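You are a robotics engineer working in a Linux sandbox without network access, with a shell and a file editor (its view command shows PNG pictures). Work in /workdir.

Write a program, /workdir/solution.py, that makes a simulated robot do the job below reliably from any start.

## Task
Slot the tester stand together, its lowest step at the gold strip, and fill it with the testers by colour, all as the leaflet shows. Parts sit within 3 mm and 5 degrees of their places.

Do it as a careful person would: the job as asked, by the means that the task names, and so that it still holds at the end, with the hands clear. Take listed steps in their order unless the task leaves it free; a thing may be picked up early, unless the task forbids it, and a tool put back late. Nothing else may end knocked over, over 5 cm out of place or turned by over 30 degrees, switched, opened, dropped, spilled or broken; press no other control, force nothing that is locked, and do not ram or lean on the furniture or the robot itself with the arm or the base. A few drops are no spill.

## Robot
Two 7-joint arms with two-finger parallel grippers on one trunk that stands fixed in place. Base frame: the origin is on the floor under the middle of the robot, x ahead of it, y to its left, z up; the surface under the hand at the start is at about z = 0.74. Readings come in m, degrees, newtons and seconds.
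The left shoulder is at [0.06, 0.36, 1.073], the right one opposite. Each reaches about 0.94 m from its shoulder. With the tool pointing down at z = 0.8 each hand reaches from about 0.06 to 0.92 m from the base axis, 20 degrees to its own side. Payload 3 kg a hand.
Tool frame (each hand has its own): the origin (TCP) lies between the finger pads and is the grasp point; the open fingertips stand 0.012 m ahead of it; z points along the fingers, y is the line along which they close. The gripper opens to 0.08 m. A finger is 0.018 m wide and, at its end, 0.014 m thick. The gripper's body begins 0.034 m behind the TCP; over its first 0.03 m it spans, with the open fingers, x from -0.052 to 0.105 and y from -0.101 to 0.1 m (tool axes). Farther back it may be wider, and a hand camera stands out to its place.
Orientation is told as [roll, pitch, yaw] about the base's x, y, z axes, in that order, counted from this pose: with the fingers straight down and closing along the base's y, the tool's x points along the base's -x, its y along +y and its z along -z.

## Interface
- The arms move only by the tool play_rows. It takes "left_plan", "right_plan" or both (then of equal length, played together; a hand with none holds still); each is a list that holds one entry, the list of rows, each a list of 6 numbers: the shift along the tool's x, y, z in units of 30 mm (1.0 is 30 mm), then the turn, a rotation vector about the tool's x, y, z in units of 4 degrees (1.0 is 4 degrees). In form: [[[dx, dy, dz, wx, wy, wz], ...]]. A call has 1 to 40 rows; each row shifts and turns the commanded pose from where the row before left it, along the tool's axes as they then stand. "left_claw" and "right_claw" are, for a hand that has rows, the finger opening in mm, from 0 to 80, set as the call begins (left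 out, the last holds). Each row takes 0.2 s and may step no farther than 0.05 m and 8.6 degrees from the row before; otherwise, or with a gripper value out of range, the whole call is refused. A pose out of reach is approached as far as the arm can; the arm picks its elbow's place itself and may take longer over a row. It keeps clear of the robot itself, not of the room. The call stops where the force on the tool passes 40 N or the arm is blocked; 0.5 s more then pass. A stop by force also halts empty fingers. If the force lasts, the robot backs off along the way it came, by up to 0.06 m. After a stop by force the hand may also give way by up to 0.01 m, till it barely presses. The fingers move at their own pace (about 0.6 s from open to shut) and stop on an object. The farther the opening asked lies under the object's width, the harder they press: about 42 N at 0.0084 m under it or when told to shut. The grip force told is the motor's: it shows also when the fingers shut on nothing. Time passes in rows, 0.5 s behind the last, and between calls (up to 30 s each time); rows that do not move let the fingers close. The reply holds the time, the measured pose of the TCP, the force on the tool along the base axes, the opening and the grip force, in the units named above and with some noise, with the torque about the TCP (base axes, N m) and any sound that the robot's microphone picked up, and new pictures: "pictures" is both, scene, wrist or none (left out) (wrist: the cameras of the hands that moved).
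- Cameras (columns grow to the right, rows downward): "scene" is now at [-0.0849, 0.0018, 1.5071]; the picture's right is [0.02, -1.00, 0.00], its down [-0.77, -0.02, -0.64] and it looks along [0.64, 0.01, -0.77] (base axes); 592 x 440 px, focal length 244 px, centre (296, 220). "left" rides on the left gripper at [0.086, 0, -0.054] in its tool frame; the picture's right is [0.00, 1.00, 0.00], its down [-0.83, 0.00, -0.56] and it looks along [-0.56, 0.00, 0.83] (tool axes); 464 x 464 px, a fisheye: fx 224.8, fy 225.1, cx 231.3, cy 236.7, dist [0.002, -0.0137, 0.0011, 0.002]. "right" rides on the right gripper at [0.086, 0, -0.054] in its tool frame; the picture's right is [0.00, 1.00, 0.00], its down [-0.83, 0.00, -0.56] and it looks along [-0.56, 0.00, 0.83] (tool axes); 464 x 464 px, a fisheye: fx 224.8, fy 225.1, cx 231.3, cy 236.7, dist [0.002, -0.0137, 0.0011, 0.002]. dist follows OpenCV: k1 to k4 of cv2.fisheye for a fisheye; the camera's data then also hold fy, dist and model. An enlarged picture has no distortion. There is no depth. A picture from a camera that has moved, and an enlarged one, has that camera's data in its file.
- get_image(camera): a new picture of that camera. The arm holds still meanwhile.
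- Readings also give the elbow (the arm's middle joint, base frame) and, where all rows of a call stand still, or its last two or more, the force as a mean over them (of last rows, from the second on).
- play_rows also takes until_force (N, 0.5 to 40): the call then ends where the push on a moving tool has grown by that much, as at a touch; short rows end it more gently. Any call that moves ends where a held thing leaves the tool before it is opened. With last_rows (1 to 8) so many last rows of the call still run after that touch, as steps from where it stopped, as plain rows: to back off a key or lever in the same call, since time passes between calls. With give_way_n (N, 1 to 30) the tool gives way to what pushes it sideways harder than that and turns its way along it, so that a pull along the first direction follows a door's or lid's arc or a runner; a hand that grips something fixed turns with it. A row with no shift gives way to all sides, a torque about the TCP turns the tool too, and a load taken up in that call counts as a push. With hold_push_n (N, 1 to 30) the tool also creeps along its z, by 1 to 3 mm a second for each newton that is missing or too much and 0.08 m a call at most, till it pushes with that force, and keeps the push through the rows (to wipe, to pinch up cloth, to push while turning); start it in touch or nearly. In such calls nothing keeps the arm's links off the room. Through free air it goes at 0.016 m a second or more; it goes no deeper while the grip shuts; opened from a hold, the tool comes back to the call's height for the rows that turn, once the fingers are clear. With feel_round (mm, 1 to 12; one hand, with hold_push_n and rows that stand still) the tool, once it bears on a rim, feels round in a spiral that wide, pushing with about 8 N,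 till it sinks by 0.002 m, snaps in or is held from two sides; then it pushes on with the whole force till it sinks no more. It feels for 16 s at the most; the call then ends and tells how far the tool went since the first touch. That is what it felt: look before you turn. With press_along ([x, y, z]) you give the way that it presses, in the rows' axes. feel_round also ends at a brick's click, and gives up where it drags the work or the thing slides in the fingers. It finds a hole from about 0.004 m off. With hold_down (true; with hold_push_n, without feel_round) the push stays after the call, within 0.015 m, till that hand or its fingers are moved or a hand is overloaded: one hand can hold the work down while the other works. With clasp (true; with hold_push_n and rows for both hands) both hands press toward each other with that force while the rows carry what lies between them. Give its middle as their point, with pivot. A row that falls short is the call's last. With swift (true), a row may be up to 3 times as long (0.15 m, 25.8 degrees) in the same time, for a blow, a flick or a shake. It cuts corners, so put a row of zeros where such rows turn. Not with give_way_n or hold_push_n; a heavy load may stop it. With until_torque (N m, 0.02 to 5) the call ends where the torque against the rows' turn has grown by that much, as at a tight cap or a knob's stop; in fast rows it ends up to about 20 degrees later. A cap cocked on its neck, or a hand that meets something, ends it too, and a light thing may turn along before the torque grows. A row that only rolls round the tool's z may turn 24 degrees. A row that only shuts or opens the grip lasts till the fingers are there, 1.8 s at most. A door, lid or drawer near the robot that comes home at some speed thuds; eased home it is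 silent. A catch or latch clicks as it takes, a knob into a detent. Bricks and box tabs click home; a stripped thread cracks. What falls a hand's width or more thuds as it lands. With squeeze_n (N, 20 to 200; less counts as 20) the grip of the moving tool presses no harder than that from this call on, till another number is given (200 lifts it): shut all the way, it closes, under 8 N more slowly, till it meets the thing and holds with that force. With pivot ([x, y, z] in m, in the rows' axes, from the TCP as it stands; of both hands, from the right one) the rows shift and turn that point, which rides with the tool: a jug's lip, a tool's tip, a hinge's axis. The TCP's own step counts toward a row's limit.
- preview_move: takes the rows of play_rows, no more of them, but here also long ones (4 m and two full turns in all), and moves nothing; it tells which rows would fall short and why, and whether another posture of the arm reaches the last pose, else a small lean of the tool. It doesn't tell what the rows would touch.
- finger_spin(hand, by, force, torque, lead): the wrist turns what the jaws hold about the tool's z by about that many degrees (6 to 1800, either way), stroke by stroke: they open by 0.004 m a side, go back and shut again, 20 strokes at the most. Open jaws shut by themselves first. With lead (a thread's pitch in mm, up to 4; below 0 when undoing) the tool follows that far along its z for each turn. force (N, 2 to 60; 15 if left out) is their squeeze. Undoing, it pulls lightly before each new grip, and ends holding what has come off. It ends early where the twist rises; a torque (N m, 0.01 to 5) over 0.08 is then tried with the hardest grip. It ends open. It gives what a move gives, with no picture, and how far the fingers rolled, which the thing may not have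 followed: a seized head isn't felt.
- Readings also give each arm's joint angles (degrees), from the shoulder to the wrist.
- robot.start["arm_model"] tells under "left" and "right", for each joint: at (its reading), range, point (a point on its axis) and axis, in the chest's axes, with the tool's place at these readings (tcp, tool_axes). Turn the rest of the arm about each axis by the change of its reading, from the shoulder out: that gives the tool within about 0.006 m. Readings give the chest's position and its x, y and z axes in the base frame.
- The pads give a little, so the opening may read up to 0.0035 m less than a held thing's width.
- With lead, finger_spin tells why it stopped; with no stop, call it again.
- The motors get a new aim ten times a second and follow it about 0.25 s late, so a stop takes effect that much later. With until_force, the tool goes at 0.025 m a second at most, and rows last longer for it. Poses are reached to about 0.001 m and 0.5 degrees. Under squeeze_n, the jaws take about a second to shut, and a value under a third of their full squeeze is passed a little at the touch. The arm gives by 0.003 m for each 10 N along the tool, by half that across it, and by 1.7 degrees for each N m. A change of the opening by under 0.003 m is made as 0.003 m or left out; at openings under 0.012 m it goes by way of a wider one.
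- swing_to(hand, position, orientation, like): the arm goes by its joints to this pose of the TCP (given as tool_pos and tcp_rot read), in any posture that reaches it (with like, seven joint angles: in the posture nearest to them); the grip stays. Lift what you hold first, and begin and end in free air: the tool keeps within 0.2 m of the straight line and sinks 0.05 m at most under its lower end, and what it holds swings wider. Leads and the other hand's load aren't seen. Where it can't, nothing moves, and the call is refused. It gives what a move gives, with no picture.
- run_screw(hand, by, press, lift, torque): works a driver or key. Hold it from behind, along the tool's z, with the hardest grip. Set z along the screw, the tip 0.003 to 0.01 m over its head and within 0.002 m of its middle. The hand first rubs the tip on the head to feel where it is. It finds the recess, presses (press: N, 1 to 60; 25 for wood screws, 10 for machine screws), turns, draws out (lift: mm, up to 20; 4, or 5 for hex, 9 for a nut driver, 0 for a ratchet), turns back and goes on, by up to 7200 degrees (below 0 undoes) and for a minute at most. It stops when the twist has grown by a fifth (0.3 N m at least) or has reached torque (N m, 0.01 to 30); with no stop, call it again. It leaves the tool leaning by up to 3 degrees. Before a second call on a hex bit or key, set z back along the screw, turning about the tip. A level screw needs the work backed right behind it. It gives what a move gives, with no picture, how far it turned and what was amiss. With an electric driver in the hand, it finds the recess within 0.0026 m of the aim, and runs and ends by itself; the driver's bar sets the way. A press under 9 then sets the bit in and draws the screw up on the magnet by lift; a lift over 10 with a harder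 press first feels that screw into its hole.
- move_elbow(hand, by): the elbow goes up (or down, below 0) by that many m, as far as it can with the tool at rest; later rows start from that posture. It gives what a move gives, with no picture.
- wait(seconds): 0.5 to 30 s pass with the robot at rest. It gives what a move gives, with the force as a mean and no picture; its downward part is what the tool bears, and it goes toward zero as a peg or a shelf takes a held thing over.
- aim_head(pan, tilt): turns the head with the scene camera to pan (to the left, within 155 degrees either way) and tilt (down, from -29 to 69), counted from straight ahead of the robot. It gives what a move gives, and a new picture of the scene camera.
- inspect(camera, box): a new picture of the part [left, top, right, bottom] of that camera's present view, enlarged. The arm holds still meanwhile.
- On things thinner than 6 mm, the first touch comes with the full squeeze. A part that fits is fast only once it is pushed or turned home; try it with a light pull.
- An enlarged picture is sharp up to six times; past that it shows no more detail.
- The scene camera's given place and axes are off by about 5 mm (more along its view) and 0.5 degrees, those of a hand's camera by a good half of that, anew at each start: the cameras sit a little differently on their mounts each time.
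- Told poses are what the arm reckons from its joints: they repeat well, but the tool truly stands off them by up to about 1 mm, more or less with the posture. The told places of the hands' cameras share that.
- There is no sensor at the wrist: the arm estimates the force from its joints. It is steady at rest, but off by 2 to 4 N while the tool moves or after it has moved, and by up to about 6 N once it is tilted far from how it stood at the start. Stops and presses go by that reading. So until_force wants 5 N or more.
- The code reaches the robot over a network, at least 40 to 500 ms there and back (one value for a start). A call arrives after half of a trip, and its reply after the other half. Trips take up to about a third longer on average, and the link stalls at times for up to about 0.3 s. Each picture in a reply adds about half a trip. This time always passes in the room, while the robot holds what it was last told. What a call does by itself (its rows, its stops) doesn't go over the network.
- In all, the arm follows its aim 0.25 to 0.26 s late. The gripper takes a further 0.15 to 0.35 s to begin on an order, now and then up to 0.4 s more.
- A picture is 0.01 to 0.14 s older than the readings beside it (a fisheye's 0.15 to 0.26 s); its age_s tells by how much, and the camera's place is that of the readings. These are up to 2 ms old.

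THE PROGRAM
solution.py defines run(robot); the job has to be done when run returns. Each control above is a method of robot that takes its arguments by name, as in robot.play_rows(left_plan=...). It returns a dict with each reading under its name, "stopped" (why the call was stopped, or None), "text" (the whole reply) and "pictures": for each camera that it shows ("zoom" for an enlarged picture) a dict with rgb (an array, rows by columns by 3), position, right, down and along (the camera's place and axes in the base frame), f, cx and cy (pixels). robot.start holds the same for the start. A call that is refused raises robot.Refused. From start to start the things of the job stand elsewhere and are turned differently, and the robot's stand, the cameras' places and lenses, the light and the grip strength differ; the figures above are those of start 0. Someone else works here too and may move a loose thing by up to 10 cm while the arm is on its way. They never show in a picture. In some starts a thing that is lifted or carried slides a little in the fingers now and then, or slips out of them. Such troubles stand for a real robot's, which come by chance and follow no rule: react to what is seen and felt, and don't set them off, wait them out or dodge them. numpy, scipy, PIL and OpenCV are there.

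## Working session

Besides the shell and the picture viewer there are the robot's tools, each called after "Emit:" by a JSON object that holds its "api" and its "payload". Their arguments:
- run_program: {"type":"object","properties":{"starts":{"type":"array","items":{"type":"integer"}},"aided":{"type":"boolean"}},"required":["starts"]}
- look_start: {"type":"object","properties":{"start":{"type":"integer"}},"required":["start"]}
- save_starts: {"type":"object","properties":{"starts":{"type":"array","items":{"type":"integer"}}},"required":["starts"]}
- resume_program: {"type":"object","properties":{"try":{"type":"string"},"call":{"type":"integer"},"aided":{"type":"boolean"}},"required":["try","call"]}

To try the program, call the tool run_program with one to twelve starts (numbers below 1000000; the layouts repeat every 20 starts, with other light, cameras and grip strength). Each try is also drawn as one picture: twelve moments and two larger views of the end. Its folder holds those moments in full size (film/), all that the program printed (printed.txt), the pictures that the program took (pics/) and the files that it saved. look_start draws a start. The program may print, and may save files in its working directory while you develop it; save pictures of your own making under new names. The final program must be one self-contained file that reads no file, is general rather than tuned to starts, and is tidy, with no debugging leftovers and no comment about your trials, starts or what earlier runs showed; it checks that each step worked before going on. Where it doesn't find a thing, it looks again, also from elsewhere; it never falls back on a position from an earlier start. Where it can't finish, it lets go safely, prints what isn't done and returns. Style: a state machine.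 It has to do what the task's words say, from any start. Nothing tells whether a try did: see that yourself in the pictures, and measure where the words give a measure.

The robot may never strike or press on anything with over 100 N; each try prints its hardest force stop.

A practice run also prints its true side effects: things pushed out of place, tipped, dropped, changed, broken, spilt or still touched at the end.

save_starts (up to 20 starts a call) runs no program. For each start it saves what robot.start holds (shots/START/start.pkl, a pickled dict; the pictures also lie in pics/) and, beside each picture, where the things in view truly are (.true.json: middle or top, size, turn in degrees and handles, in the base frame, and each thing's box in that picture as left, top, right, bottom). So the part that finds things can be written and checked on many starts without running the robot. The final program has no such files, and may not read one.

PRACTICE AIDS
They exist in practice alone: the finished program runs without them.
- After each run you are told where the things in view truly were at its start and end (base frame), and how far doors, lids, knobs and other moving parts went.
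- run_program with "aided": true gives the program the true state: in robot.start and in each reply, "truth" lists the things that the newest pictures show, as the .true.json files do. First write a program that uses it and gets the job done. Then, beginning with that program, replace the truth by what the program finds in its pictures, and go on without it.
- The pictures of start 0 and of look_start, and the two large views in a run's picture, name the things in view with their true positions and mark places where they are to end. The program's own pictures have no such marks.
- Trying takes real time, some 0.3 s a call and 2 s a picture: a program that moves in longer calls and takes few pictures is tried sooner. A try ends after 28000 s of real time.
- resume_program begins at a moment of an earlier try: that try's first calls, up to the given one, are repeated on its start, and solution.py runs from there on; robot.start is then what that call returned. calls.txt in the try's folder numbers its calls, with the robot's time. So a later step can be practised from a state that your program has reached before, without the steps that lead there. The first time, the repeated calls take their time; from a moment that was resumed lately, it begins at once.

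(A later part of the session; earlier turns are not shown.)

```bash
cd /workdir; cat src/70_job.py
```

```text
# ---------------------------------------------------------------------------------------------------
# The job
# ---------------------------------------------------------------------------------------------------

MOST_STEPS = 120    # for the whole job
DRAG_PUSH = 16      # N on the plinth while it is drawn over the table
SEARCH_SPOTS = ((400, -480), (400, 480), (640, -520), (640, 520), (400, -170), (400, 170), (720, -170), (720, 170))
SEARCH_HEIGHT = 270
HOME_WITHIN = 4.0   # how far over its seat a thing may be let go
# For a thing that has caught: its shift in each next try, along it and across it.
RETRY_SHIFTS = ((0, 0), (0, 0), (0, 1), (0, -1), (1.2, 0), (-1.2, 0), (0, 2), (0, -2), (2.2, 0), (-2.2, 0))


class Job:
    """A state machine: each state is a method that returns the next one."""

    def __init__(self, robot):
        self.link = Link(robot)
        self.left, self.right = self.arms = [Arm(self.link, side) for side in ("left", "right")]
        self.world = World()
        self.planner = Planner(self.world, self.arms)
        self.head_eye = View(robot.start["pictures"]["scene"]).eye
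        self.scene_correction = np.eye(4)
        self.plan = None
        self.workplace = None  # where the plinth is to be drawn
        self.surveyed = False
        self.doubted = []      # the testers that were looked at again after the stand was filled
        self.steps = 0

    def run(self):
        state = self.survey
        while state:
            try:
                state = state()
            except (Stopped, self.link.robot.Refused):
                state = self.recover

    # -- States -------------------------------------------------------------------------------------

    def survey(self):
        """Find the things from the head, and set all three cameras right against the plinth."""
        world = self.world
        whole, *scene = self.scene_views()
        world.table = table_outline(whole)
        for thing in (world.plinth, world.rack, world.leaflet):
            world.find(thing, scene)
        if world.plinth.local is None and not self.look_for([world.plinth]):
            return self.finish
        for arm in self.arms:
            self.calibrate(arm)
        self.scene_correction, _ = fit_camera([scene], world.plinth.pose, (5, 5, 7, 0.5, 0.5, 0.5), 0.3,
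                                              world.solids([world.plinth]))
        for thing in world.things[1:]:
            world.find(thing, scene, upright=True)
        self.look_for(world.missing(), from_head=False)
        self.workplace = self.planner.workplace()
        self.surveyed = True
        return self.choose

    def choose(self):
        """Plan the next step."""
        world, planner = self.world, self.planner
        world.note_losses()
        self.plan, waiting = None, world.waiting()
        self.steps += 1
        if self.steps > MOST_STEPS or any(thing.failures >= MOST_FAILURES for thing in waiting):
            return self.finish
        if not waiting:
            return self.review
        thing, sign, free = waiting[0], world.sign, self.free_arms()
        for held in world.held():
            if held is thing or held is not sign:
                return self.choose_for_held(held, held is thing and self.workplace is None)
        if world.sought():
            return self.search
        if self.workplace is not None:
            way = planner.plinth_way(self.workplace, planner.plan_drag(self.workplace, free)[1])
            return self.take if self.clear(way, 12, world.loose_testers(), free) else self.draw_plinth
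        if thing in (world.brace, sign) and sign.parent not in self.arms:  # in the rack, it bars the way to the brace
            self.plan = planner.plan(sign, free, [])
            return self.take if self.plan else self.failed(thing)
        self.plan = planner.plan_seating(thing, free)
        return self.take if self.plan else self.choose_for_barred(thing, free)

    def choose_for_barred(self, thing, free):
        """Plan what has to happen first, where none of the free arms can bring a thing to its seat."""
        world, planner = self.world, self.planner
        others = [tester for tester in world.loose_testers() if tester is not thing]
        self.plan = planner.plan_seating(thing, self.arms, others)
        if self.plan and self.plan.arm not in free:
            return self.hand_over
        if self.plan:
            return self.take if self.clear(planner.hand_space(self.plan), 30, others, free) else self.failed(thing)
        thing.failures += 1
        room = max(planner.seating_room(thing, arm, [world.plinth.pose])[0] for arm in free)
        if not thing.is_round or room < LEAST_ROOM:
            self.workplace = planner.workplace()
            return self.choose
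        if self.set_aside(thing, free):
            return self.take
        reach = planner.plan(thing, free, [], ignoring=others)
        return self.take if reach and self.clear(planner.hand_space(reach), 30, others, free) else self.choose

    def choose_for_held(self, thing, seating):
        """Plan where a thing that is in the fingers goes."""
        planner = self.planner
        fit_to_seat = seating and (thing.is_round or not thing.grip.lying)
        self.plan = planner.plan_held(thing, planner.seat_goals(thing), True) if fit_to_seat else None
        if self.plan:
            return self.put
        thing.failures += seating
        if thing is self.world.sign or thing is self.world.brace and thing.grip.lying:
            in_other_hand = self.world.children(self.other(thing.parent))
            if not in_other_hand:
                return self.hand_over
            thing = in_other_hand[0]
        self.plan = planner.plan_held(thing, planner.spare_goals(thing), False)
        return self.lay_down if self.plan else self.finish

    def clear(self, space, gap, testers, arms):
        """Plan to set aside the nearest of the testers within gap of the points in space; tells whether one can be."""
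        gaps = {tester: clearance(space, moved(tester.shape.solids, tester.pose)) for tester in testers}
        return any(gaps[tester] < gap and self.set_aside(tester, arms, space) for tester in sorted(gaps, key=gaps.get))

    def set_aside(self, thing, arms, keep_clear=()):
        """Plan to put a tester out of the way, or where an arm can take it; tells whether it can be done."""
        self.plan = self.planner.plan(thing, arms, self.planner.spare_goals(thing, keep_clear))
        return self.plan is not None

    def failed(self, thing):
        thing.failures += 1
        if self.plan and self.plan.thing is thing:
            thing.bad_plans += (self.plan,)
        return self.choose

    def search(self):
        """Look for a thing that is not where it was."""
        thing = self.world.sought()
        for arm in self.arms:
            arm.glide(raised(arm.aim, max(0, TABLE_Z + SEARCH_HEIGHT - arm.aim[2, 3])))
        if not (self.look_for_dropped(thing) or self.look_for([thing])):
            thing.failures += MOST_FAILURES // 3
        return self.choose

    def relocate(self):
        """The plinth or the rack doesn't show where it was: look for both from the head."""
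        world, views = self.world, self.scene_views()[1:]
        for base in (world.plinth, world.rack):
            world.find_loaded(base, views, world.measure(base, views))
        return self.failed(self.plan.thing)

    def draw_plinth(self):
        """Draw the plinth over the table by one of its slots, to where all its seats are in reach."""
        world, plinth = self.world, self.world.plinth
        arm, hook = self.planner.plan_drag(self.workplace, self.free_arms())
        plinth.failures += 1
        if not arm or plinth.failures > MOST_FAILURES:
            self.workplace = None
            return self.choose
        hover = raised(plinth.pose @ hook, 110)
        self.park(self.other(arm))
        self.travel(arm, hover)
        view = arm.look(hover, opening=80)
        shown = world.track_around(self.workplace[:3, 3], view, plinth)
        if shown and distance(raised(plinth.pose @ hook, 110), hover) < 10:
            arm.glide(raised(plinth.pose @ hook, 12), step=25, rest=1)
            arm.glide(raised(plinth.pose @ hook, -3), until_force=8)
            arm.drag((self.workplace - plinth.pose)[:2, 3], DRAG_PUSH)
            plinth.set(shift(*(arm.pose - plinth.pose @ hook)[:2, 3]) @ plinth.pose)
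            world.track(plinth, arm.look(raised(arm.aim, 100)))
        self.workplace = self.planner.workplace()
        return self.choose

    def take(self):
        """Look at the thing from close above, grip it and lift it."""
        world, plan = self.world, self.plan
        arm, thing = plan.arm, plan.thing
        self.park(self.other(arm))
        hover = self.hover_over(plan)
        self.travel(arm, hover)
        view = arm.look(hover, opening=plan.grip.opening)
        if not world.track_around(hover[:3, 3], view, thing.parent or thing):
            if thing.parent is world.rack:
                return self.relocate
            thing.forget()
            return self.failed(thing)
        stand = thing.pose
        if distance(self.hover_over(plan), hover) > 15 or not self.planner.is_clear(plan) or not self.grasp(plan):
            return self.failed(thing)
        arm.glide(raised(arm.aim, 25), step=10)
        if arm.gap < plan.grip.width - 4:  # it has slid down, and hangs by its tip
            self.let_go(plan, stand)
            return self.failed(thing)
        return self.choose if plan.goal is None else self.put if plan.seating else self.lay_down

    def hand_over(self):
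        """Pass the held board to the other hand."""
        board = self.world.held()[0]
        giver, taker, opening = board.parent, self.other(board.parent), board.grip.opening + 10
        yaw = 30 if board.grip.lying else 90
        meeting = shift(470, 0, 960) @ turn(z=yaw if giver is self.right else -yaw) @ inverse(board.local)
        self.park(taker)
        self.travel(giver, meeting)
        if not self.world.measure_hold(board, self.with_side_view(giver.look(meeting), giver, board)):
            return self.failed(board)
        plan = Plan(board, taker, board.grips[0], 180)
        hover = self.hover_over(plan)
        self.travel(taker, hover @ shift(z=-60))
        view = taker.look(hover, opening=plan.grip.opening)
        hand = moved(fingers(giver.gap) + PALM, giver.pose)
        board.set(fit_pose(board.shape, [view], board.pose, (2, 2, 1.5, 0.3, 0.5, 0.5), hand).pose, giver)
        leaver = taker
        if self.grasp(plan):
            giver.set_fingers(opening)
            leaver = giver
        leaver.glide(leaver.aim @ shift(z=-100))
        self.park(leaver)
        return self.choose if leaver is giver else self.failed(board)

    def put(self):
        """Carry the thing over its seat, line it up by the camera, slide it down and let go."""
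        world, plan = self.world, self.plan
        arm, thing = plan.arm, plan.thing
        self.park(self.other(arm))
        goal = expected = world.plinth.pose @ plan.goal
        self.travel(arm, raised(goal, thing.depth + 40) @ inverse(thing.local))
        for stage in range(2):
            low = raised(goal, thing.depth + 14) @ inverse(thing.local)
            if stage:
                arm.glide(raised(low, arm.aim[2, 3] - low[2, 3]), raised(low, 20), step=30)
                arm.glide(low, until_force=9)
            view = arm.look()
            if not world.track(world.plinth, view):
                return self.relocate
            if thing is world.brace and world.note_perched(world.cheeks, view):
                return self.failed(thing)
            if not world.measure_hold(thing, self.with_side_view(view, arm, thing)):
                return self.failed(thing)
            goal = world.measure_seat(thing, plan.goal, view)
            if distance(goal, expected) > 12:
                return self.failed(thing)
        height = self.slide_in(plan, goal)
        if height > HOME_WITHIN:
            thing.catches += 1
            if height < thing.depth:  # set straight again, it comes out without lifting what it is caught in
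                arm.glide(raised(goal, height) @ inverse(thing.local), until_force=9)
            arm.glide(raised(arm.aim, thing.depth + 20), step=10)
            return self.failed(thing)
        arm.set_fingers(plan.grip.release)
        thing.parent, thing.local = world.plinth, plan.goal
        return self.check

    def check(self):
        """Back away and see whether the thing stands in its seat."""
        world, plan = self.world, self.plan
        arm, thing = plan.arm, plan.thing
        for _ in range(2):
            view = arm.look(raised(arm.aim, 55), step=20)
            world.track(world.plinth, view)
            fit = world.measure_seated(thing, self.with_side_view(view, arm, thing), thing.pose)
            if fit.quality > 0.45 and thing.is_seated_at(fit.pose):
                return self.choose
        if fit.quality > 0.45:
            thing.set(fit.pose)
        else:
            thing.forget()
        return self.failed(thing)

    def review(self):
        """Look the filled stand over with all cameras, and go closer to a tester that doesn't show in its seat."""
        world = self.world
        seated = [thing for thing in world.testers if thing.parent is world.plinth]
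        for arm in self.arms:
            self.park(arm)
        views = [self.stand_view(arm, seated) for arm in (None, *self.arms)]
        for thing in seated:
            fit = world.measure_seated(thing, views, thing.pose)
            if thing not in self.doubted and not (fit.quality > 0.5 and thing.is_seated_at(fit.pose)):
                self.doubted.append(thing)
                self.plan = plan = self.planner.plan_seating(thing, self.arms, seated)
                if plan:
                    self.travel(plan.arm, raised(world.plinth.pose @ plan.goal @ plan.grip.tool, 45))
                    return self.check
        return self.finish

    def lay_down(self):
        """Set the held thing down on the table."""
        plan = self.plan
        arm, thing = plan.arm, plan.thing
        self.park(self.other(arm))
        self.travel(arm, raised(plan.goal, thing.depth + 40) @ inverse(thing.local))
        self.world.measure_hold(thing, [arm.look()])
        if arm.is_empty:
            return self.failed(thing)
        arm.glide(*[raised(plan.goal, thing.depth + height) @ inverse(thing.local) for height in (40, 6)], step=30)
        self.let_go(plan, plan.goal)
        return self.choose

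    def recover(self):
        """After a stop or a refusal: see what the hands still hold, and start the step anew."""
        self.steps += 5
        self.link.call("wait", seconds=1)  # till the fingers have come to rest
        for arm in self.arms:
            arm.aim = arm.pose
        if self.steps > MOST_STEPS + 20:
            return self.report
        if not self.surveyed:
            return self.survey if self.steps < MOST_STEPS else self.finish
        return self.failed(self.plan.thing) if self.plan else self.choose

    def finish(self):
        """Set down what the hands still hold, and take them away."""
        self.world.note_losses()
        for thing in self.world.held():
            self.plan = self.planner.plan_held(thing, self.planner.spare_goals(thing), False)
            if self.plan:
                return self.lay_down
        for arm in self.arms:
            self.park(arm)
        return self.report

    def report(self):
        undone = [thing.name for thing in self.world.unseated()]
        print("Not done: " + ", ".join(undone) if undone else "The stand is built and filled.")

    # -- Moves --------------------------------------------------------------------------------------

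    def other(self, arm):
        return self.right if arm is self.left else self.left

    def free_arms(self):
        return [arm for arm in self.arms if not self.world.children(arm)]

    def arm_near(self, spot):
        return min(self.free_arms(), key=lambda arm: np.linalg.norm(arm.chain.shoulder[:2] - spot))

    def travel(self, arm, goal):
        """Rise, and swing over to a pose at or above the goal."""
        if distance(arm.aim, goal) > 3 or angle_between(arm.aim, goal) > 2:
            for _ in range(3):  # the arm picks its own posture as it rises, and the swings depend on that
                start, swings = self.planner.route(arm, goal)
                if distance(start, arm.aim) < 2:
                    break
                arm.glide(start)
            for poses, joints in swings:
                arm.swing(poses, joints)

    def park(self, arm):
        """Take a hand to its own side, from where its camera overlooks the table."""
        side = 1 if arm is self.left else -1
        yaw = 42 if self.world.children(arm) else 72  # a held board hides what lies straight ahead
        pose = tool_pose((360, side * 600, 1130), -side * yaw, 28)
        if distance(arm.aim, pose) > 10:
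            self.travel(arm, pose)

    def hover_over(self, plan):
        """The pose over the grip at which the fingertips are well above the thing and any tester."""
        thing = plan.thing
        post = 40 * (thing.shape is CHEEK and not thing.is_lying)  # the fingers go down beside it
        top = max(apply(thing.pose, thing.shape.skin)[:, 2].max() - post, TABLE_Z + 90)
        return raised(plan.pick, top + 30 - plan.pick[2, 3])

    def grasp(self, plan):
        """Go down from the hover and shut the fingers; tells whether they hold the thing."""
        arm, grip, hover = plan.arm, plan.grip, self.hover_over(plan)
        up = np.array([0, 0, 1]) if plan.thing.is_lying else plan.thing.pose[:3, 2]
        arm.glide(hover, shift(*up * min(36, distance(hover, plan.pick))) @ plan.pick, step=25)
        arm.glide(plan.pick, until_force=10)
        if distance(arm.pose, plan.pick) < 4:
            if arm.set_fingers(0) and abs(arm.gap + 0.8 - grip.width) < 2.5:
                plan.thing.hold(arm, grip, plan.thing.pose @ turn(z=plan.turn))
                return True
            arm.set_fingers(grip.opening)
        arm.glide(hover)
        return False

    def let_go(self, plan, goal):
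        """Lower the held thing till it stands on the table, open the fingers and back away."""
        arm, thing = plan.arm, plan.thing
        arm.glide(raised(goal, -4) @ inverse(thing.local), until_force=9)
        # The sign tips over if it has room to lean.
        arm.set_fingers(plan.grip.width + 3 if thing is self.world.sign else plan.grip.release)
        thing.set(goal)
        arm.glide(raised(arm.aim, 55), step=20)

    def slide_in(self, plan, goal):
        """Lower the held thing to its goal; tells how far short of that it stays."""
        arm, thing = plan.arm, plan.thing
        aside = shift(*RETRY_SHIFTS[thing.catches % len(RETRY_SHIFTS)])
        way = [*(thing.entry or [shift(z=thing.depth + 6)]), shift(z=-2.5)]
        way = [goal @ aside @ pose @ inverse(thing.local) for pose in way]
        arm.glide(way[0], rest=1)
        arm.glide(*way[1:], until_force=14 if thing in self.world.shelves else 9)
        height = self.height_left(arm, thing, goal)
        if HOME_WITHIN < height < thing.depth + 3 and thing.is_round:
            arm.feel_for_pocket()
        elif HOME_WITHIN < height < thing.bite:
            arm.glide(raised(goal, -4) @ inverse(thing.local), until_force=22)
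        else:
            return height
        return self.height_left(arm, thing, goal)

    def height_left(self, arm, thing, goal):
        """How far a held thing stands over its goal; a flat part is measured anew, since it may turn in the fingers."""
        if arm.is_empty:
            return np.inf
        if not thing.is_round and not self.world.measure_hold(thing, self.with_side_view(arm.look(), arm, thing)):
            return np.inf
        return thing.height_over(thing.pose, goal)

    # -- Looks --------------------------------------------------------------------------------------

    def head_view(self):
        return View(self.link.call("aim_head", pan=0, tilt=50)["pictures"]["scene"], self.scene_correction)

    def scene_views(self):
        """The head's whole view, and the table's left and right half enlarged, with the arms out of the way."""
        for arm in self.arms:
            self.park(arm)
        whole = self.head_view()
        halves = [np.array([(200, y, TABLE_Z) for y in ys] + [(950, y, 900) for y in ys])
                  for ys in ((-20, 580), (-580, 20))]
        return [whole] + [self.link.close_up("scene", whole, half) for half in halves]

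    def stand_view(self, arm, things, hand=()):
        """The stand and the things, enlarged from afar by an arm's camera or (None) by the head's."""
        whole = arm.look() if arm else self.head_view()
        points = np.concatenate([apply(thing.pose, 1.1 * thing.shape.skin) for thing in (*things, self.world.plinth)])
        return self.world.align(self.link.close_up(arm.side if arm else "scene", whole, points, [*hand, *whole.hand]))

    def with_side_view(self, view, arm, thing):
        """An upright board is edge-on to the hand that works it: add a view from the head or the other hand."""
        if thing not in self.world.racked:
            return [view]
        other, pose = self.other(arm), thing.pose
        eyes = {None: self.head_eye, other: other.pose[:3, 3]}
        looker = max(eyes, key=lambda looker: abs(unit(eyes[looker] - pose[:3, 3]) @ pose[:3, 1]))
        return [view, self.stand_view(looker, [thing], arm.solids)]

    def look_at(self, arm, point, yaw, height):
        self.park(self.other(arm))
        self.travel(arm, self.planner.viewpoint(arm, point, yaw, height))
        return arm.look()

    def look_for(self, things, from_head=True):
        """Look from the head and then from place after place, till the things are found; tells whether they are."""
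        for spot in [None] * from_head + list(SEARCH_SPOTS):
            if all(thing.local is not None for thing in things):
                break
            views = [self.look_at(self.arm_near(spot), spot, 0, SEARCH_HEIGHT)] if spot else self.scene_views()[1:]
            for thing in self.world.missing():
                self.world.find(thing, views, upright=thing.lost_at is None and not thing.failures)
        return all(thing.local is not None for thing in things)

    def look_for_dropped(self, thing):
        """Look from two sides and from the head at where a thing may have landed; tells whether it is found."""
        for pose in self.world.landings(thing):
            arm = self.arm_near(pose[:2, 3])
            views = [self.look_at(arm, pose[:2, 3] + (0, side * 110), -side * 60, SEARCH_HEIGHT) for side in (1, -1)]
            self.park(arm)
            if self.world.find_dropped(thing, [*views, self.stand_view(None, [self.world.rack])], pose):
                return True
        return False

    def calibrate(self, arm):
        """Set a hand's camera right by looking at the plinth from three sides."""
        plinth = self.world.plinth
        for height in (200, 230, 180):
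            shots = [[self.look_at(arm, plinth.pose[:3, 3], yaw, height)] for yaw in (-40, 40, 120)]
            correction, fit = fit_camera(shots, plinth.pose, (4, 4, 4, 0.4, 0.4, 0.4), 8, self.world.solids([plinth]))
            if fit.quality > 0.85:
                arm.camera_correction = correction
                plinth.set(fit.pose)
                return
            self.world.find(plinth, shots[-1])


def run(robot):
    Job(robot).run()
```

```bash
cd /workdir; cat src/60_planning.py
```

```text
# ---------------------------------------------------------------------------------------------------
# Planning: which arm, which grip, which way
# ---------------------------------------------------------------------------------------------------

LEAST_ROOM = 5.0    # degrees to a joint's end
LEAST_GAP = 3.0     # between the hand and what it must not touch; less for a thing that is hard to get at
RULED_OUT = -99.0
HOOK_LEANS = (35, 24, 15)  # of the hand that draws the plinth; the more it leans, the deeper it hooks into the slot
SEAT_TURNS = {0: 0.0, 12: 0.15, -12: 0.15, 24: 0.4, -24: 0.4}  # a tester goes in with the camera toward the gold strip


def spread(points, poses):
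    return points @ poses[:, :3, :3].transpose(0, 2, 1) + poses[:, None, :3, 3]


def hook_pose(lean):
    """The leaning tool with its fingertips' edges sunk into a slot that is 10 wide and runs along y."""
    angle = np.radians(2 * lean)
    return tool_pose((5 * np.cos(angle), 0, -5 * np.sin(angle)), 0, -lean) @ shift(9, 0, -12)


@dataclass
class Plan:
    """One thing's way: the arm takes it, turned by turn, with the grip, and sets it at the goal."""
    thing: Thing
    arm: Arm
    grip: Grip
    turn: float
    goal: np.ndarray = None  # on the plinth if seating, else in the base frame
    seating: bool = False

    @property
    def pick(self):
        return self.thing.pose @ turn(z=self.turn) @ self.grip.tool

    def likeness(self, arm, grip, yaw):
        """0 for another arm, 1 for the same arm, 2 if it also takes the thing in the same way."""
        return (arm is self.arm) * (1 + (grip is self.grip and abs(yaw - self.turn) < 40))


class Planner:
    def __init__(self, world, arms):
        self.world, self.arms = world, arms

    def room(self, arm, poses):
        """The joints' room at each pose and on the way down to it, and the postures there."""
        poses = np.array(poses)
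        joints, room = arm.chain.solve(np.concatenate([poses, raised(poses, 120)]))
        return room.reshape(2, -1).min(0), joints[:len(poses)]

    def rate(self, arm, poses, opening, solids, failures=0):
        """How well the arm can work at each pose, from 0 to 2; far below 0 where it can't."""
        room, joints = self.room(arm, poses)
        merits, reached = np.full(len(room), RULED_OUT), room > LEAST_ROOM
        if reached.any():
            solids = solids + [other.chain.upper_arm for other in self.arms if other is not arm]
            skins = spread(hand_skin(opening), np.array(poses)[reached])
            gaps = np.minimum(clearance(skins, solids), arm.chain.limb_gaps(joints[reached], solids))
            across = np.maximum(-np.array(poses)[reached, 1, 3] * np.sign(arm.chain.shoulder[1]) - 80, 0)
            merit = np.minimum(room[reached], 30) / 30 + np.minimum(gaps, 15) / 15 - across / 250
            clear = (gaps > max(0, LEAST_GAP - failures / 2)) & (skins[..., 2].min(1) > TABLE_Z)
            merits[reached] = np.where(clear, merit, RULED_OUT)
        return merits

    def seat_goals(self, thing):
        """The poses on the plinth in which a thing may be seated, with their costs."""
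        if thing.is_round:
            return [(thing.seat @ turn(z=90 + yaw), cost) for yaw, cost in SEAT_TURNS.items()]
        return [(thing.seat @ turn(z=yaw), yaw / 600) for yaw in thing.turns]

    def plan(self, thing, arms, goals, seating=False, ignoring=()):
        """The best plan that brings a thing to one of the goals, or None."""
        solids = self.world.solids([thing, thing.parent, *ignoring, *self.world.held()])
        base = self.world.plinth.pose if seating else np.eye(4)
        best, best_merit = None, RULED_OUT / 2
        for arm in arms:
            for grip in [grip for grip in thing.grips if grip.lying == thing.is_lying]:
                picks = thing.picks(grip)
                takes = self.rate(arm, picks, grip.opening, solids, thing.failures)
                takes -= [angle_between(arm.aim, pick) / 500 for pick in picks]
                takes -= [sum(bad.likeness(arm, grip, yaw) for bad in thing.bad_plans) * 0.3 for yaw in thing.turns]
                puts = np.zeros(1)
                if goals and takes.max() > RULED_OUT / 2:
                    puts = self.rate(arm, [base @ goal @ grip.tool for goal, _ in goals], grip.release, solids)
                    puts -= [cost for _, cost in goals]
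                merit = takes.max() + puts.max() - grip.cost - distance(arm.aim, picks[0]) / 3000
                if merit > best_merit:
                    goal = goals[puts.argmax()][0] if goals else None
                    best, best_merit = Plan(thing, arm, grip, thing.turns[takes.argmax()], goal, seating), merit
        return best

    def plan_seating(self, thing, arms, ignoring=()):
        if thing.is_lying and not thing.is_round:  # first a cheek is stood on the table, and a brace changes hands
            return self.plan(thing, arms, self.spare_goals(thing) if thing.shape is CHEEK else [], ignoring=ignoring)
        return self.plan(thing, arms, self.seat_goals(thing), True, ignoring)

    def plan_held(self, thing, goals, seating):
        """The best way to set a thing at one of the goals as it sits in the fingers, or None."""
        arm, grip = thing.parent, thing.grip
        base = self.world.plinth.pose if seating else np.eye(4)
        poses = [base @ goal @ inverse(thing.local) for goal, _ in goals]
        merits = self.rate(arm, poses, grip.release, self.world.solids(self.world.held())) - [cost for _, cost in goals]
        return Plan(thing, arm, grip, 0, goals[merits.argmax()][0], seating) if merits.max() > RULED_OUT / 2 else None

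    def is_clear(self, plan):
        solids = self.world.solids([plan.thing, plan.thing.parent])
        return self.rate(plan.arm, [plan.pick], plan.grip.opening, solids, plan.thing.failures)[0] > RULED_OUT

    def hand_space(self, plan):
        """Points on the hand where the plan takes its thing, and where it seats it."""
        poses = [plan.pick] + ([self.world.plinth.pose @ plan.goal @ plan.grip.tool] if plan.seating else [])
        return spread(hand_skin(plan.grip.opening), np.array(poses)).reshape(-1, 3)

    def seating_room(self, thing, arm, bases):
        """The joints' room for seating a thing with the arm, at each pose of the plinth."""
        goals, grips = [goal for goal, _ in self.seat_goals(thing)], thing.upright_grips
        if thing.is_round:
            goals, grips = goals[:1], grips[:1]
        elif thing.local is not None and thing.parent not in self.arms and not thing.is_lying:
            grips = [grip for grip in grips if self.room(arm, thing.picks(grip))[0].max() > LEAST_ROOM]
        if not grips:
            return np.full(len(bases), RULED_OUT)
        poses = [base @ goal @ grip.tool for base in bases for goal in goals for grip in grips]
        return self.room(arm, poses)[0].reshape(len(bases), -1).max(1)

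    def can_seat(self, thing, arm):
        """Whether the arm can work at the thing's seat, once no loose tester is in the way."""
        world, grips = self.world, thing.upright_grips
        poses = [world.plinth.pose @ goal @ grip.tool for goal, _ in self.seat_goals(thing) for grip in grips]
        solids = world.solids([thing, *world.loose_testers(), *world.held()])
        return self.rate(arm, poses, grips[0].release, solids).max() > RULED_OUT

    def spare_spots(self, thing, keep_clear):
        """Free places on the table from where the thing can be taken again later, with their costs."""
        world = self.world
        spots = grid(np.arange(320, 720, 25), np.arange(-600, 601, 25), (0,) if thing.is_round else (0, 90))
        spots = [shift(x, y, TABLE_Z) @ turn(z=yaw) for x, y, yaw in spots]
        width = 2 if thing.is_round and thing.is_lying else 1
        skins = spread(thing.shape.skin[::6] * (width, width, 0) + (0, 0, 15), np.array(spots))
        gaps = clearance(skins, world.solids([thing]))
        if len(keep_clear):
            gaps = np.minimum(gaps, cKDTree(keep_clear[:, :2]).query(skins[..., :2])[0].min(1))
        takers = [thing.parent] if thing is world.sign else [arm for arm in self.arms if self.can_seat(thing, arm)]
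        reach = [min(distance(spot, frame(arm.chain.shoulder)) for arm in takers or self.arms) for spot in spots]
        tried = [bad.goal for bad in thing.bad_plans if bad.goal is not None and not bad.seating]
        costs = np.maximum(np.array(reach) - 700, 0) / 50 - np.minimum(gaps, 70) / 40
        costs += [np.interp(distance(spot, thing.pose), (0, 60, 800), (2, 0, 1)) for spot in spots]
        costs += [sum(2 * (distance(spot, goal) < 100) for goal in tried) for spot in spots]
        margin = 20 if thing.is_round else 70
        free = [i for i in np.argsort(costs) if gaps[i] > 22 and world.on_table(skins[i, ::4], margin)]
        return [(spots[i], costs[i]) for i in free[:40]]

    def rests(self, thing):
        """The ways in which a thing can rest on the table, with their costs."""
        yaws = (0, 90, 180, 270) if thing.is_round else (0, 180)
        rests = [(shift(z=-thing.shape.skin[:, 2].min()) @ turn(z=yaw), 0) for yaw in yaws]
        if thing is self.world.brace:  # held by its edges, it can only be laid flat
            rests += [(shift(z=3) @ turn(z=yaw) @ turn(x=roll) @ shift(z=-20), 3) for yaw in yaws for roll in (90, -90)]
        if thing.is_round and thing.is_lying:  # one that can't be stood up yet is laid where it can
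            rests += [(turn(z=yaw) @ thing.fallen.rest, 5) for yaw in range(0, 360, 45)]
        if thing.parent in self.arms:  # as a last resort, it is set down as it hangs in the fingers
            hang = frame(axes=thing.pose[:3, :3])
            rests += [(raised(hang, -apply(hang, thing.shape.skin)[:, 2].min()), 12)]
        return rests

    def spare_goals(self, thing, keep_clear=()):
        """The poses in which a thing may be set down on the table, with their costs."""
        spots, rests = self.spare_spots(thing, keep_clear), self.rests(thing)
        goals = [(spot @ rest, spot_cost + rest_cost) for spot, spot_cost in spots for rest, rest_cost in rests]
        poses = np.array([goal for goal, _ in goals]).reshape(-1, 4, 4)
        again = np.array([thing.shape is CHEEK or thing.is_round and tilt_of(pose) > 45 for pose in poses], bool)
        eases = np.zeros(len(poses))
        if again.any():
            eases[again] = self.retaking(thing, poses[again])
        return [(goal, cost - ease) for (goal, cost), ease in zip(goals, eases)]

    def retaking(self, thing, poses):
        """How well a thing can be taken at each pose: a cheek to seat it, a lying tester to stand it up."""
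        solids, merits = self.world.solids([thing, *self.world.held()]), [np.full(len(poses), -10.0)]
        seat = self.world.plinth.pose @ thing.seat
        for arm in self.arms:
            if thing.is_round:
                grips = [grip for grip in thing.grips if grip.lying][:1]
            else:
                grips = [grip for grip in thing.upright_grips if self.room(arm, [seat @ grip.tool])[0] > LEAST_ROOM]
            merits += [self.rate(arm, poses @ grip.tool, grip.opening, solids) - grip.cost for grip in grips]
        return np.max(merits, 0)

    def plinth_way(self, goal, hook=None):
        """Points that the plinth covers on its way to a pose, with the hand that draws it by the hook."""
        start, points = self.world.plinth.pose, slab(-135, 135, -112, 112, -14, 15)
        poses = [shift(*(share * (goal - start)[:3, 3])) @ start for share in np.linspace(0, 1, 8)]
        if hook is not None:
            points = np.r_[points, apply(hook, hand_skin(80))]
        return spread(points, np.array(poses)).reshape(-1, 3)

    def workplace(self):
        """The nearest pose to which the plinth can be drawn so that all the seats are in reach; None if it is there."""
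        world = self.world
        fixed = world.solids([world.plinth, *world.children(world.plinth), *world.testers])
        offsets = sorted(grid(np.arange(-300, 101, 20), np.arange(-160, 161, 20)), key=np.linalg.norm)
        bases = [shift(*offset) @ world.plinth.pose for offset in offsets]
        least = min(12.0, clearance(self.plinth_way(bases[0]), fixed) - 2)
        bases = bases[:1] + [base for base in bases[1:] if world.on_table(apply(base, border(135, 112, 0)[::5]), 5)
                             and clearance(self.plinth_way(base), fixed) > least]
        best, best_room = None, RULED_OUT
        for batch in [bases[:1]] + [bases[k:k + 25] for k in range(1, len(bases), 25)]:
            rooms = np.min([np.max([self.seating_room(thing, arm, batch) for arm in self.arms], 0)
                            for thing in world.waiting()], 0)
            for base, room in zip(batch, rooms):
                if room > best_room + 1:
                    best, best_room = base, room
                if room > (LEAST_ROOM + 4 if base is bases[0] else LEAST_ROOM + 12):
                    return None if base is bases[0] else base
        return None if best is bases[0] else best

    def plan_drag(self, goal, arms):
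        """The arm and the tool's pose on the plinth for drawing it to a pose by one of its slots, or two Nones."""
        plinth = self.world.plinth
        y = 5 + np.copysign(23, (inverse(plinth.pose) @ goal)[1, 3])  # a finger lies against the slot's leading end
        for lean, ignoring in product(HOOK_LEANS, ((), self.world.loose_testers())):
            hooks = np.array([shift(x, y) @ turn(z=yaw) @ hook_pose(lean)
                              for x in (-CHEEK_X, CHEEK_X) for yaw in (0, 180)])
            solids = self.world.solids([plinth, *ignoring])
            merits = np.array([sum(self.rate(arm, base @ hooks, 80, solids) for base in (plinth.pose, goal))
                               for arm in arms])
            arm, hook = np.unravel_index(merits.argmax(), merits.shape)
            if merits.max() > RULED_OUT / 2:
                return arms[arm], hooks[hook]
        return None, None

    def viewpoint(self, arm, point, yaw, height):
        """A pose within reach from which the hand's camera, turned by yaw from the arm's bearing, sees the point."""
        way = np.array(point[:2]) - arm.chain.shoulder[:2]
        yaw = np.degrees(np.arctan2(way[1], way[0])) + yaw * (1 if arm.side == "right" else -1)
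        spots = [point[:2] - unit(way) * back for back in range(0, 400, 20)]
        poses = [tool_pose((*spot, TABLE_Z + height), yaw, -10) @ shift(x=-25) for spot in spots]
        return poses[int(np.argmax(np.minimum(self.rate(arm, poses, 80, self.world.solids()), 1.4)))]

    def route(self, arm, goal):
        """The lowest clear way over to the goal: the pose to rise to, and for each swing its poses and last posture."""
        held = self.world.children(arm)
        loads = [apply(thing.local, thing.shape.skin) for thing in held]
        skin = np.concatenate([hand_skin(round(arm.gap))[::3], *loads])
        solids = self.world.solids(held)
        for other in self.arms:
            if other is not arm:
                solids += other.solids
        shares = np.linspace(0, 1, 25)
        best, best_gap = None, -np.inf
        for stations in self.ways(arm, goal):
            joints = np.concatenate([a + shares[:, None] * (b - a) for (_, a), (_, b) in zip(stations, stations[1:])])
            tools = arm.chain.forward(joints)[0]
            skins = spread(skin, tools)
            gaps = np.minimum(clearance(skins, solids), skins[..., 2].min(1) - TABLE_Z)
            gaps = np.minimum(gaps, arm.chain.limb_gaps(joints, solids))
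            gap = (gaps - np.interp(np.linspace(0, 1, len(gaps)), (0, 0.2, 0.8, 1), (18, 35, 35, 18))).min()
            if gap > best_gap:
                best, best_gap = (stations, joints, tools), gap
            if gap > 0:
                break
        stations, joints, tools = best
        swings = []
        for first, (end, last) in zip(range(0, len(tools), 25), stations[1:]):
            leg = tools[first:first + 25, :3, 3]
            strays = np.linalg.norm(leg - leg[0] - shares[:, None] * (leg[-1] - leg[0]), axis=1).max() > 150
            if strays or leg[:, 2].min() < min(leg[0, 2], leg[-1, 2]) - 35:
                swings.append((tools[first + 3:first + 13:3], joints[first + 12]))
                first += 12
            swings.append(([*tools[first + 3:first - first % 25 + 24:3], end], last))
        return stations[0][0], swings

    def ways(self, arm, goal):
        """Ever higher ways to the goal, straight or by way of the arm's own side, as lists of (pose, posture)."""
        heights = np.arange(min(arm.aim[2, 3], goal[2, 3]) // 25 * 25, 1250, 25)
        columns = []
        for pose, guess in ((arm.aim, arm.joints), (goal, None)):
            poses = [raised(pose, max(0, height - pose[2, 3])) for height in heights]
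            joints, room = arm.chain.solve(poses, guess)
            highest = np.maximum.accumulate(np.where(room > 2, np.arange(len(poses)), 0))
            columns.append([(poses[k], joints[k]) for k in highest])
        for height, start, end in zip(heights, *columns):
            yield [start, end]
            if height > 1050:
                hub = frame((420, 0.5 * arm.chain.shoulder[1], height), end[0][:3, :3])
                joints, room = arm.chain.solve([hub], end[1])
                if room[0] > 2:
                    yield [start, (hub, joints[0]), end]
```

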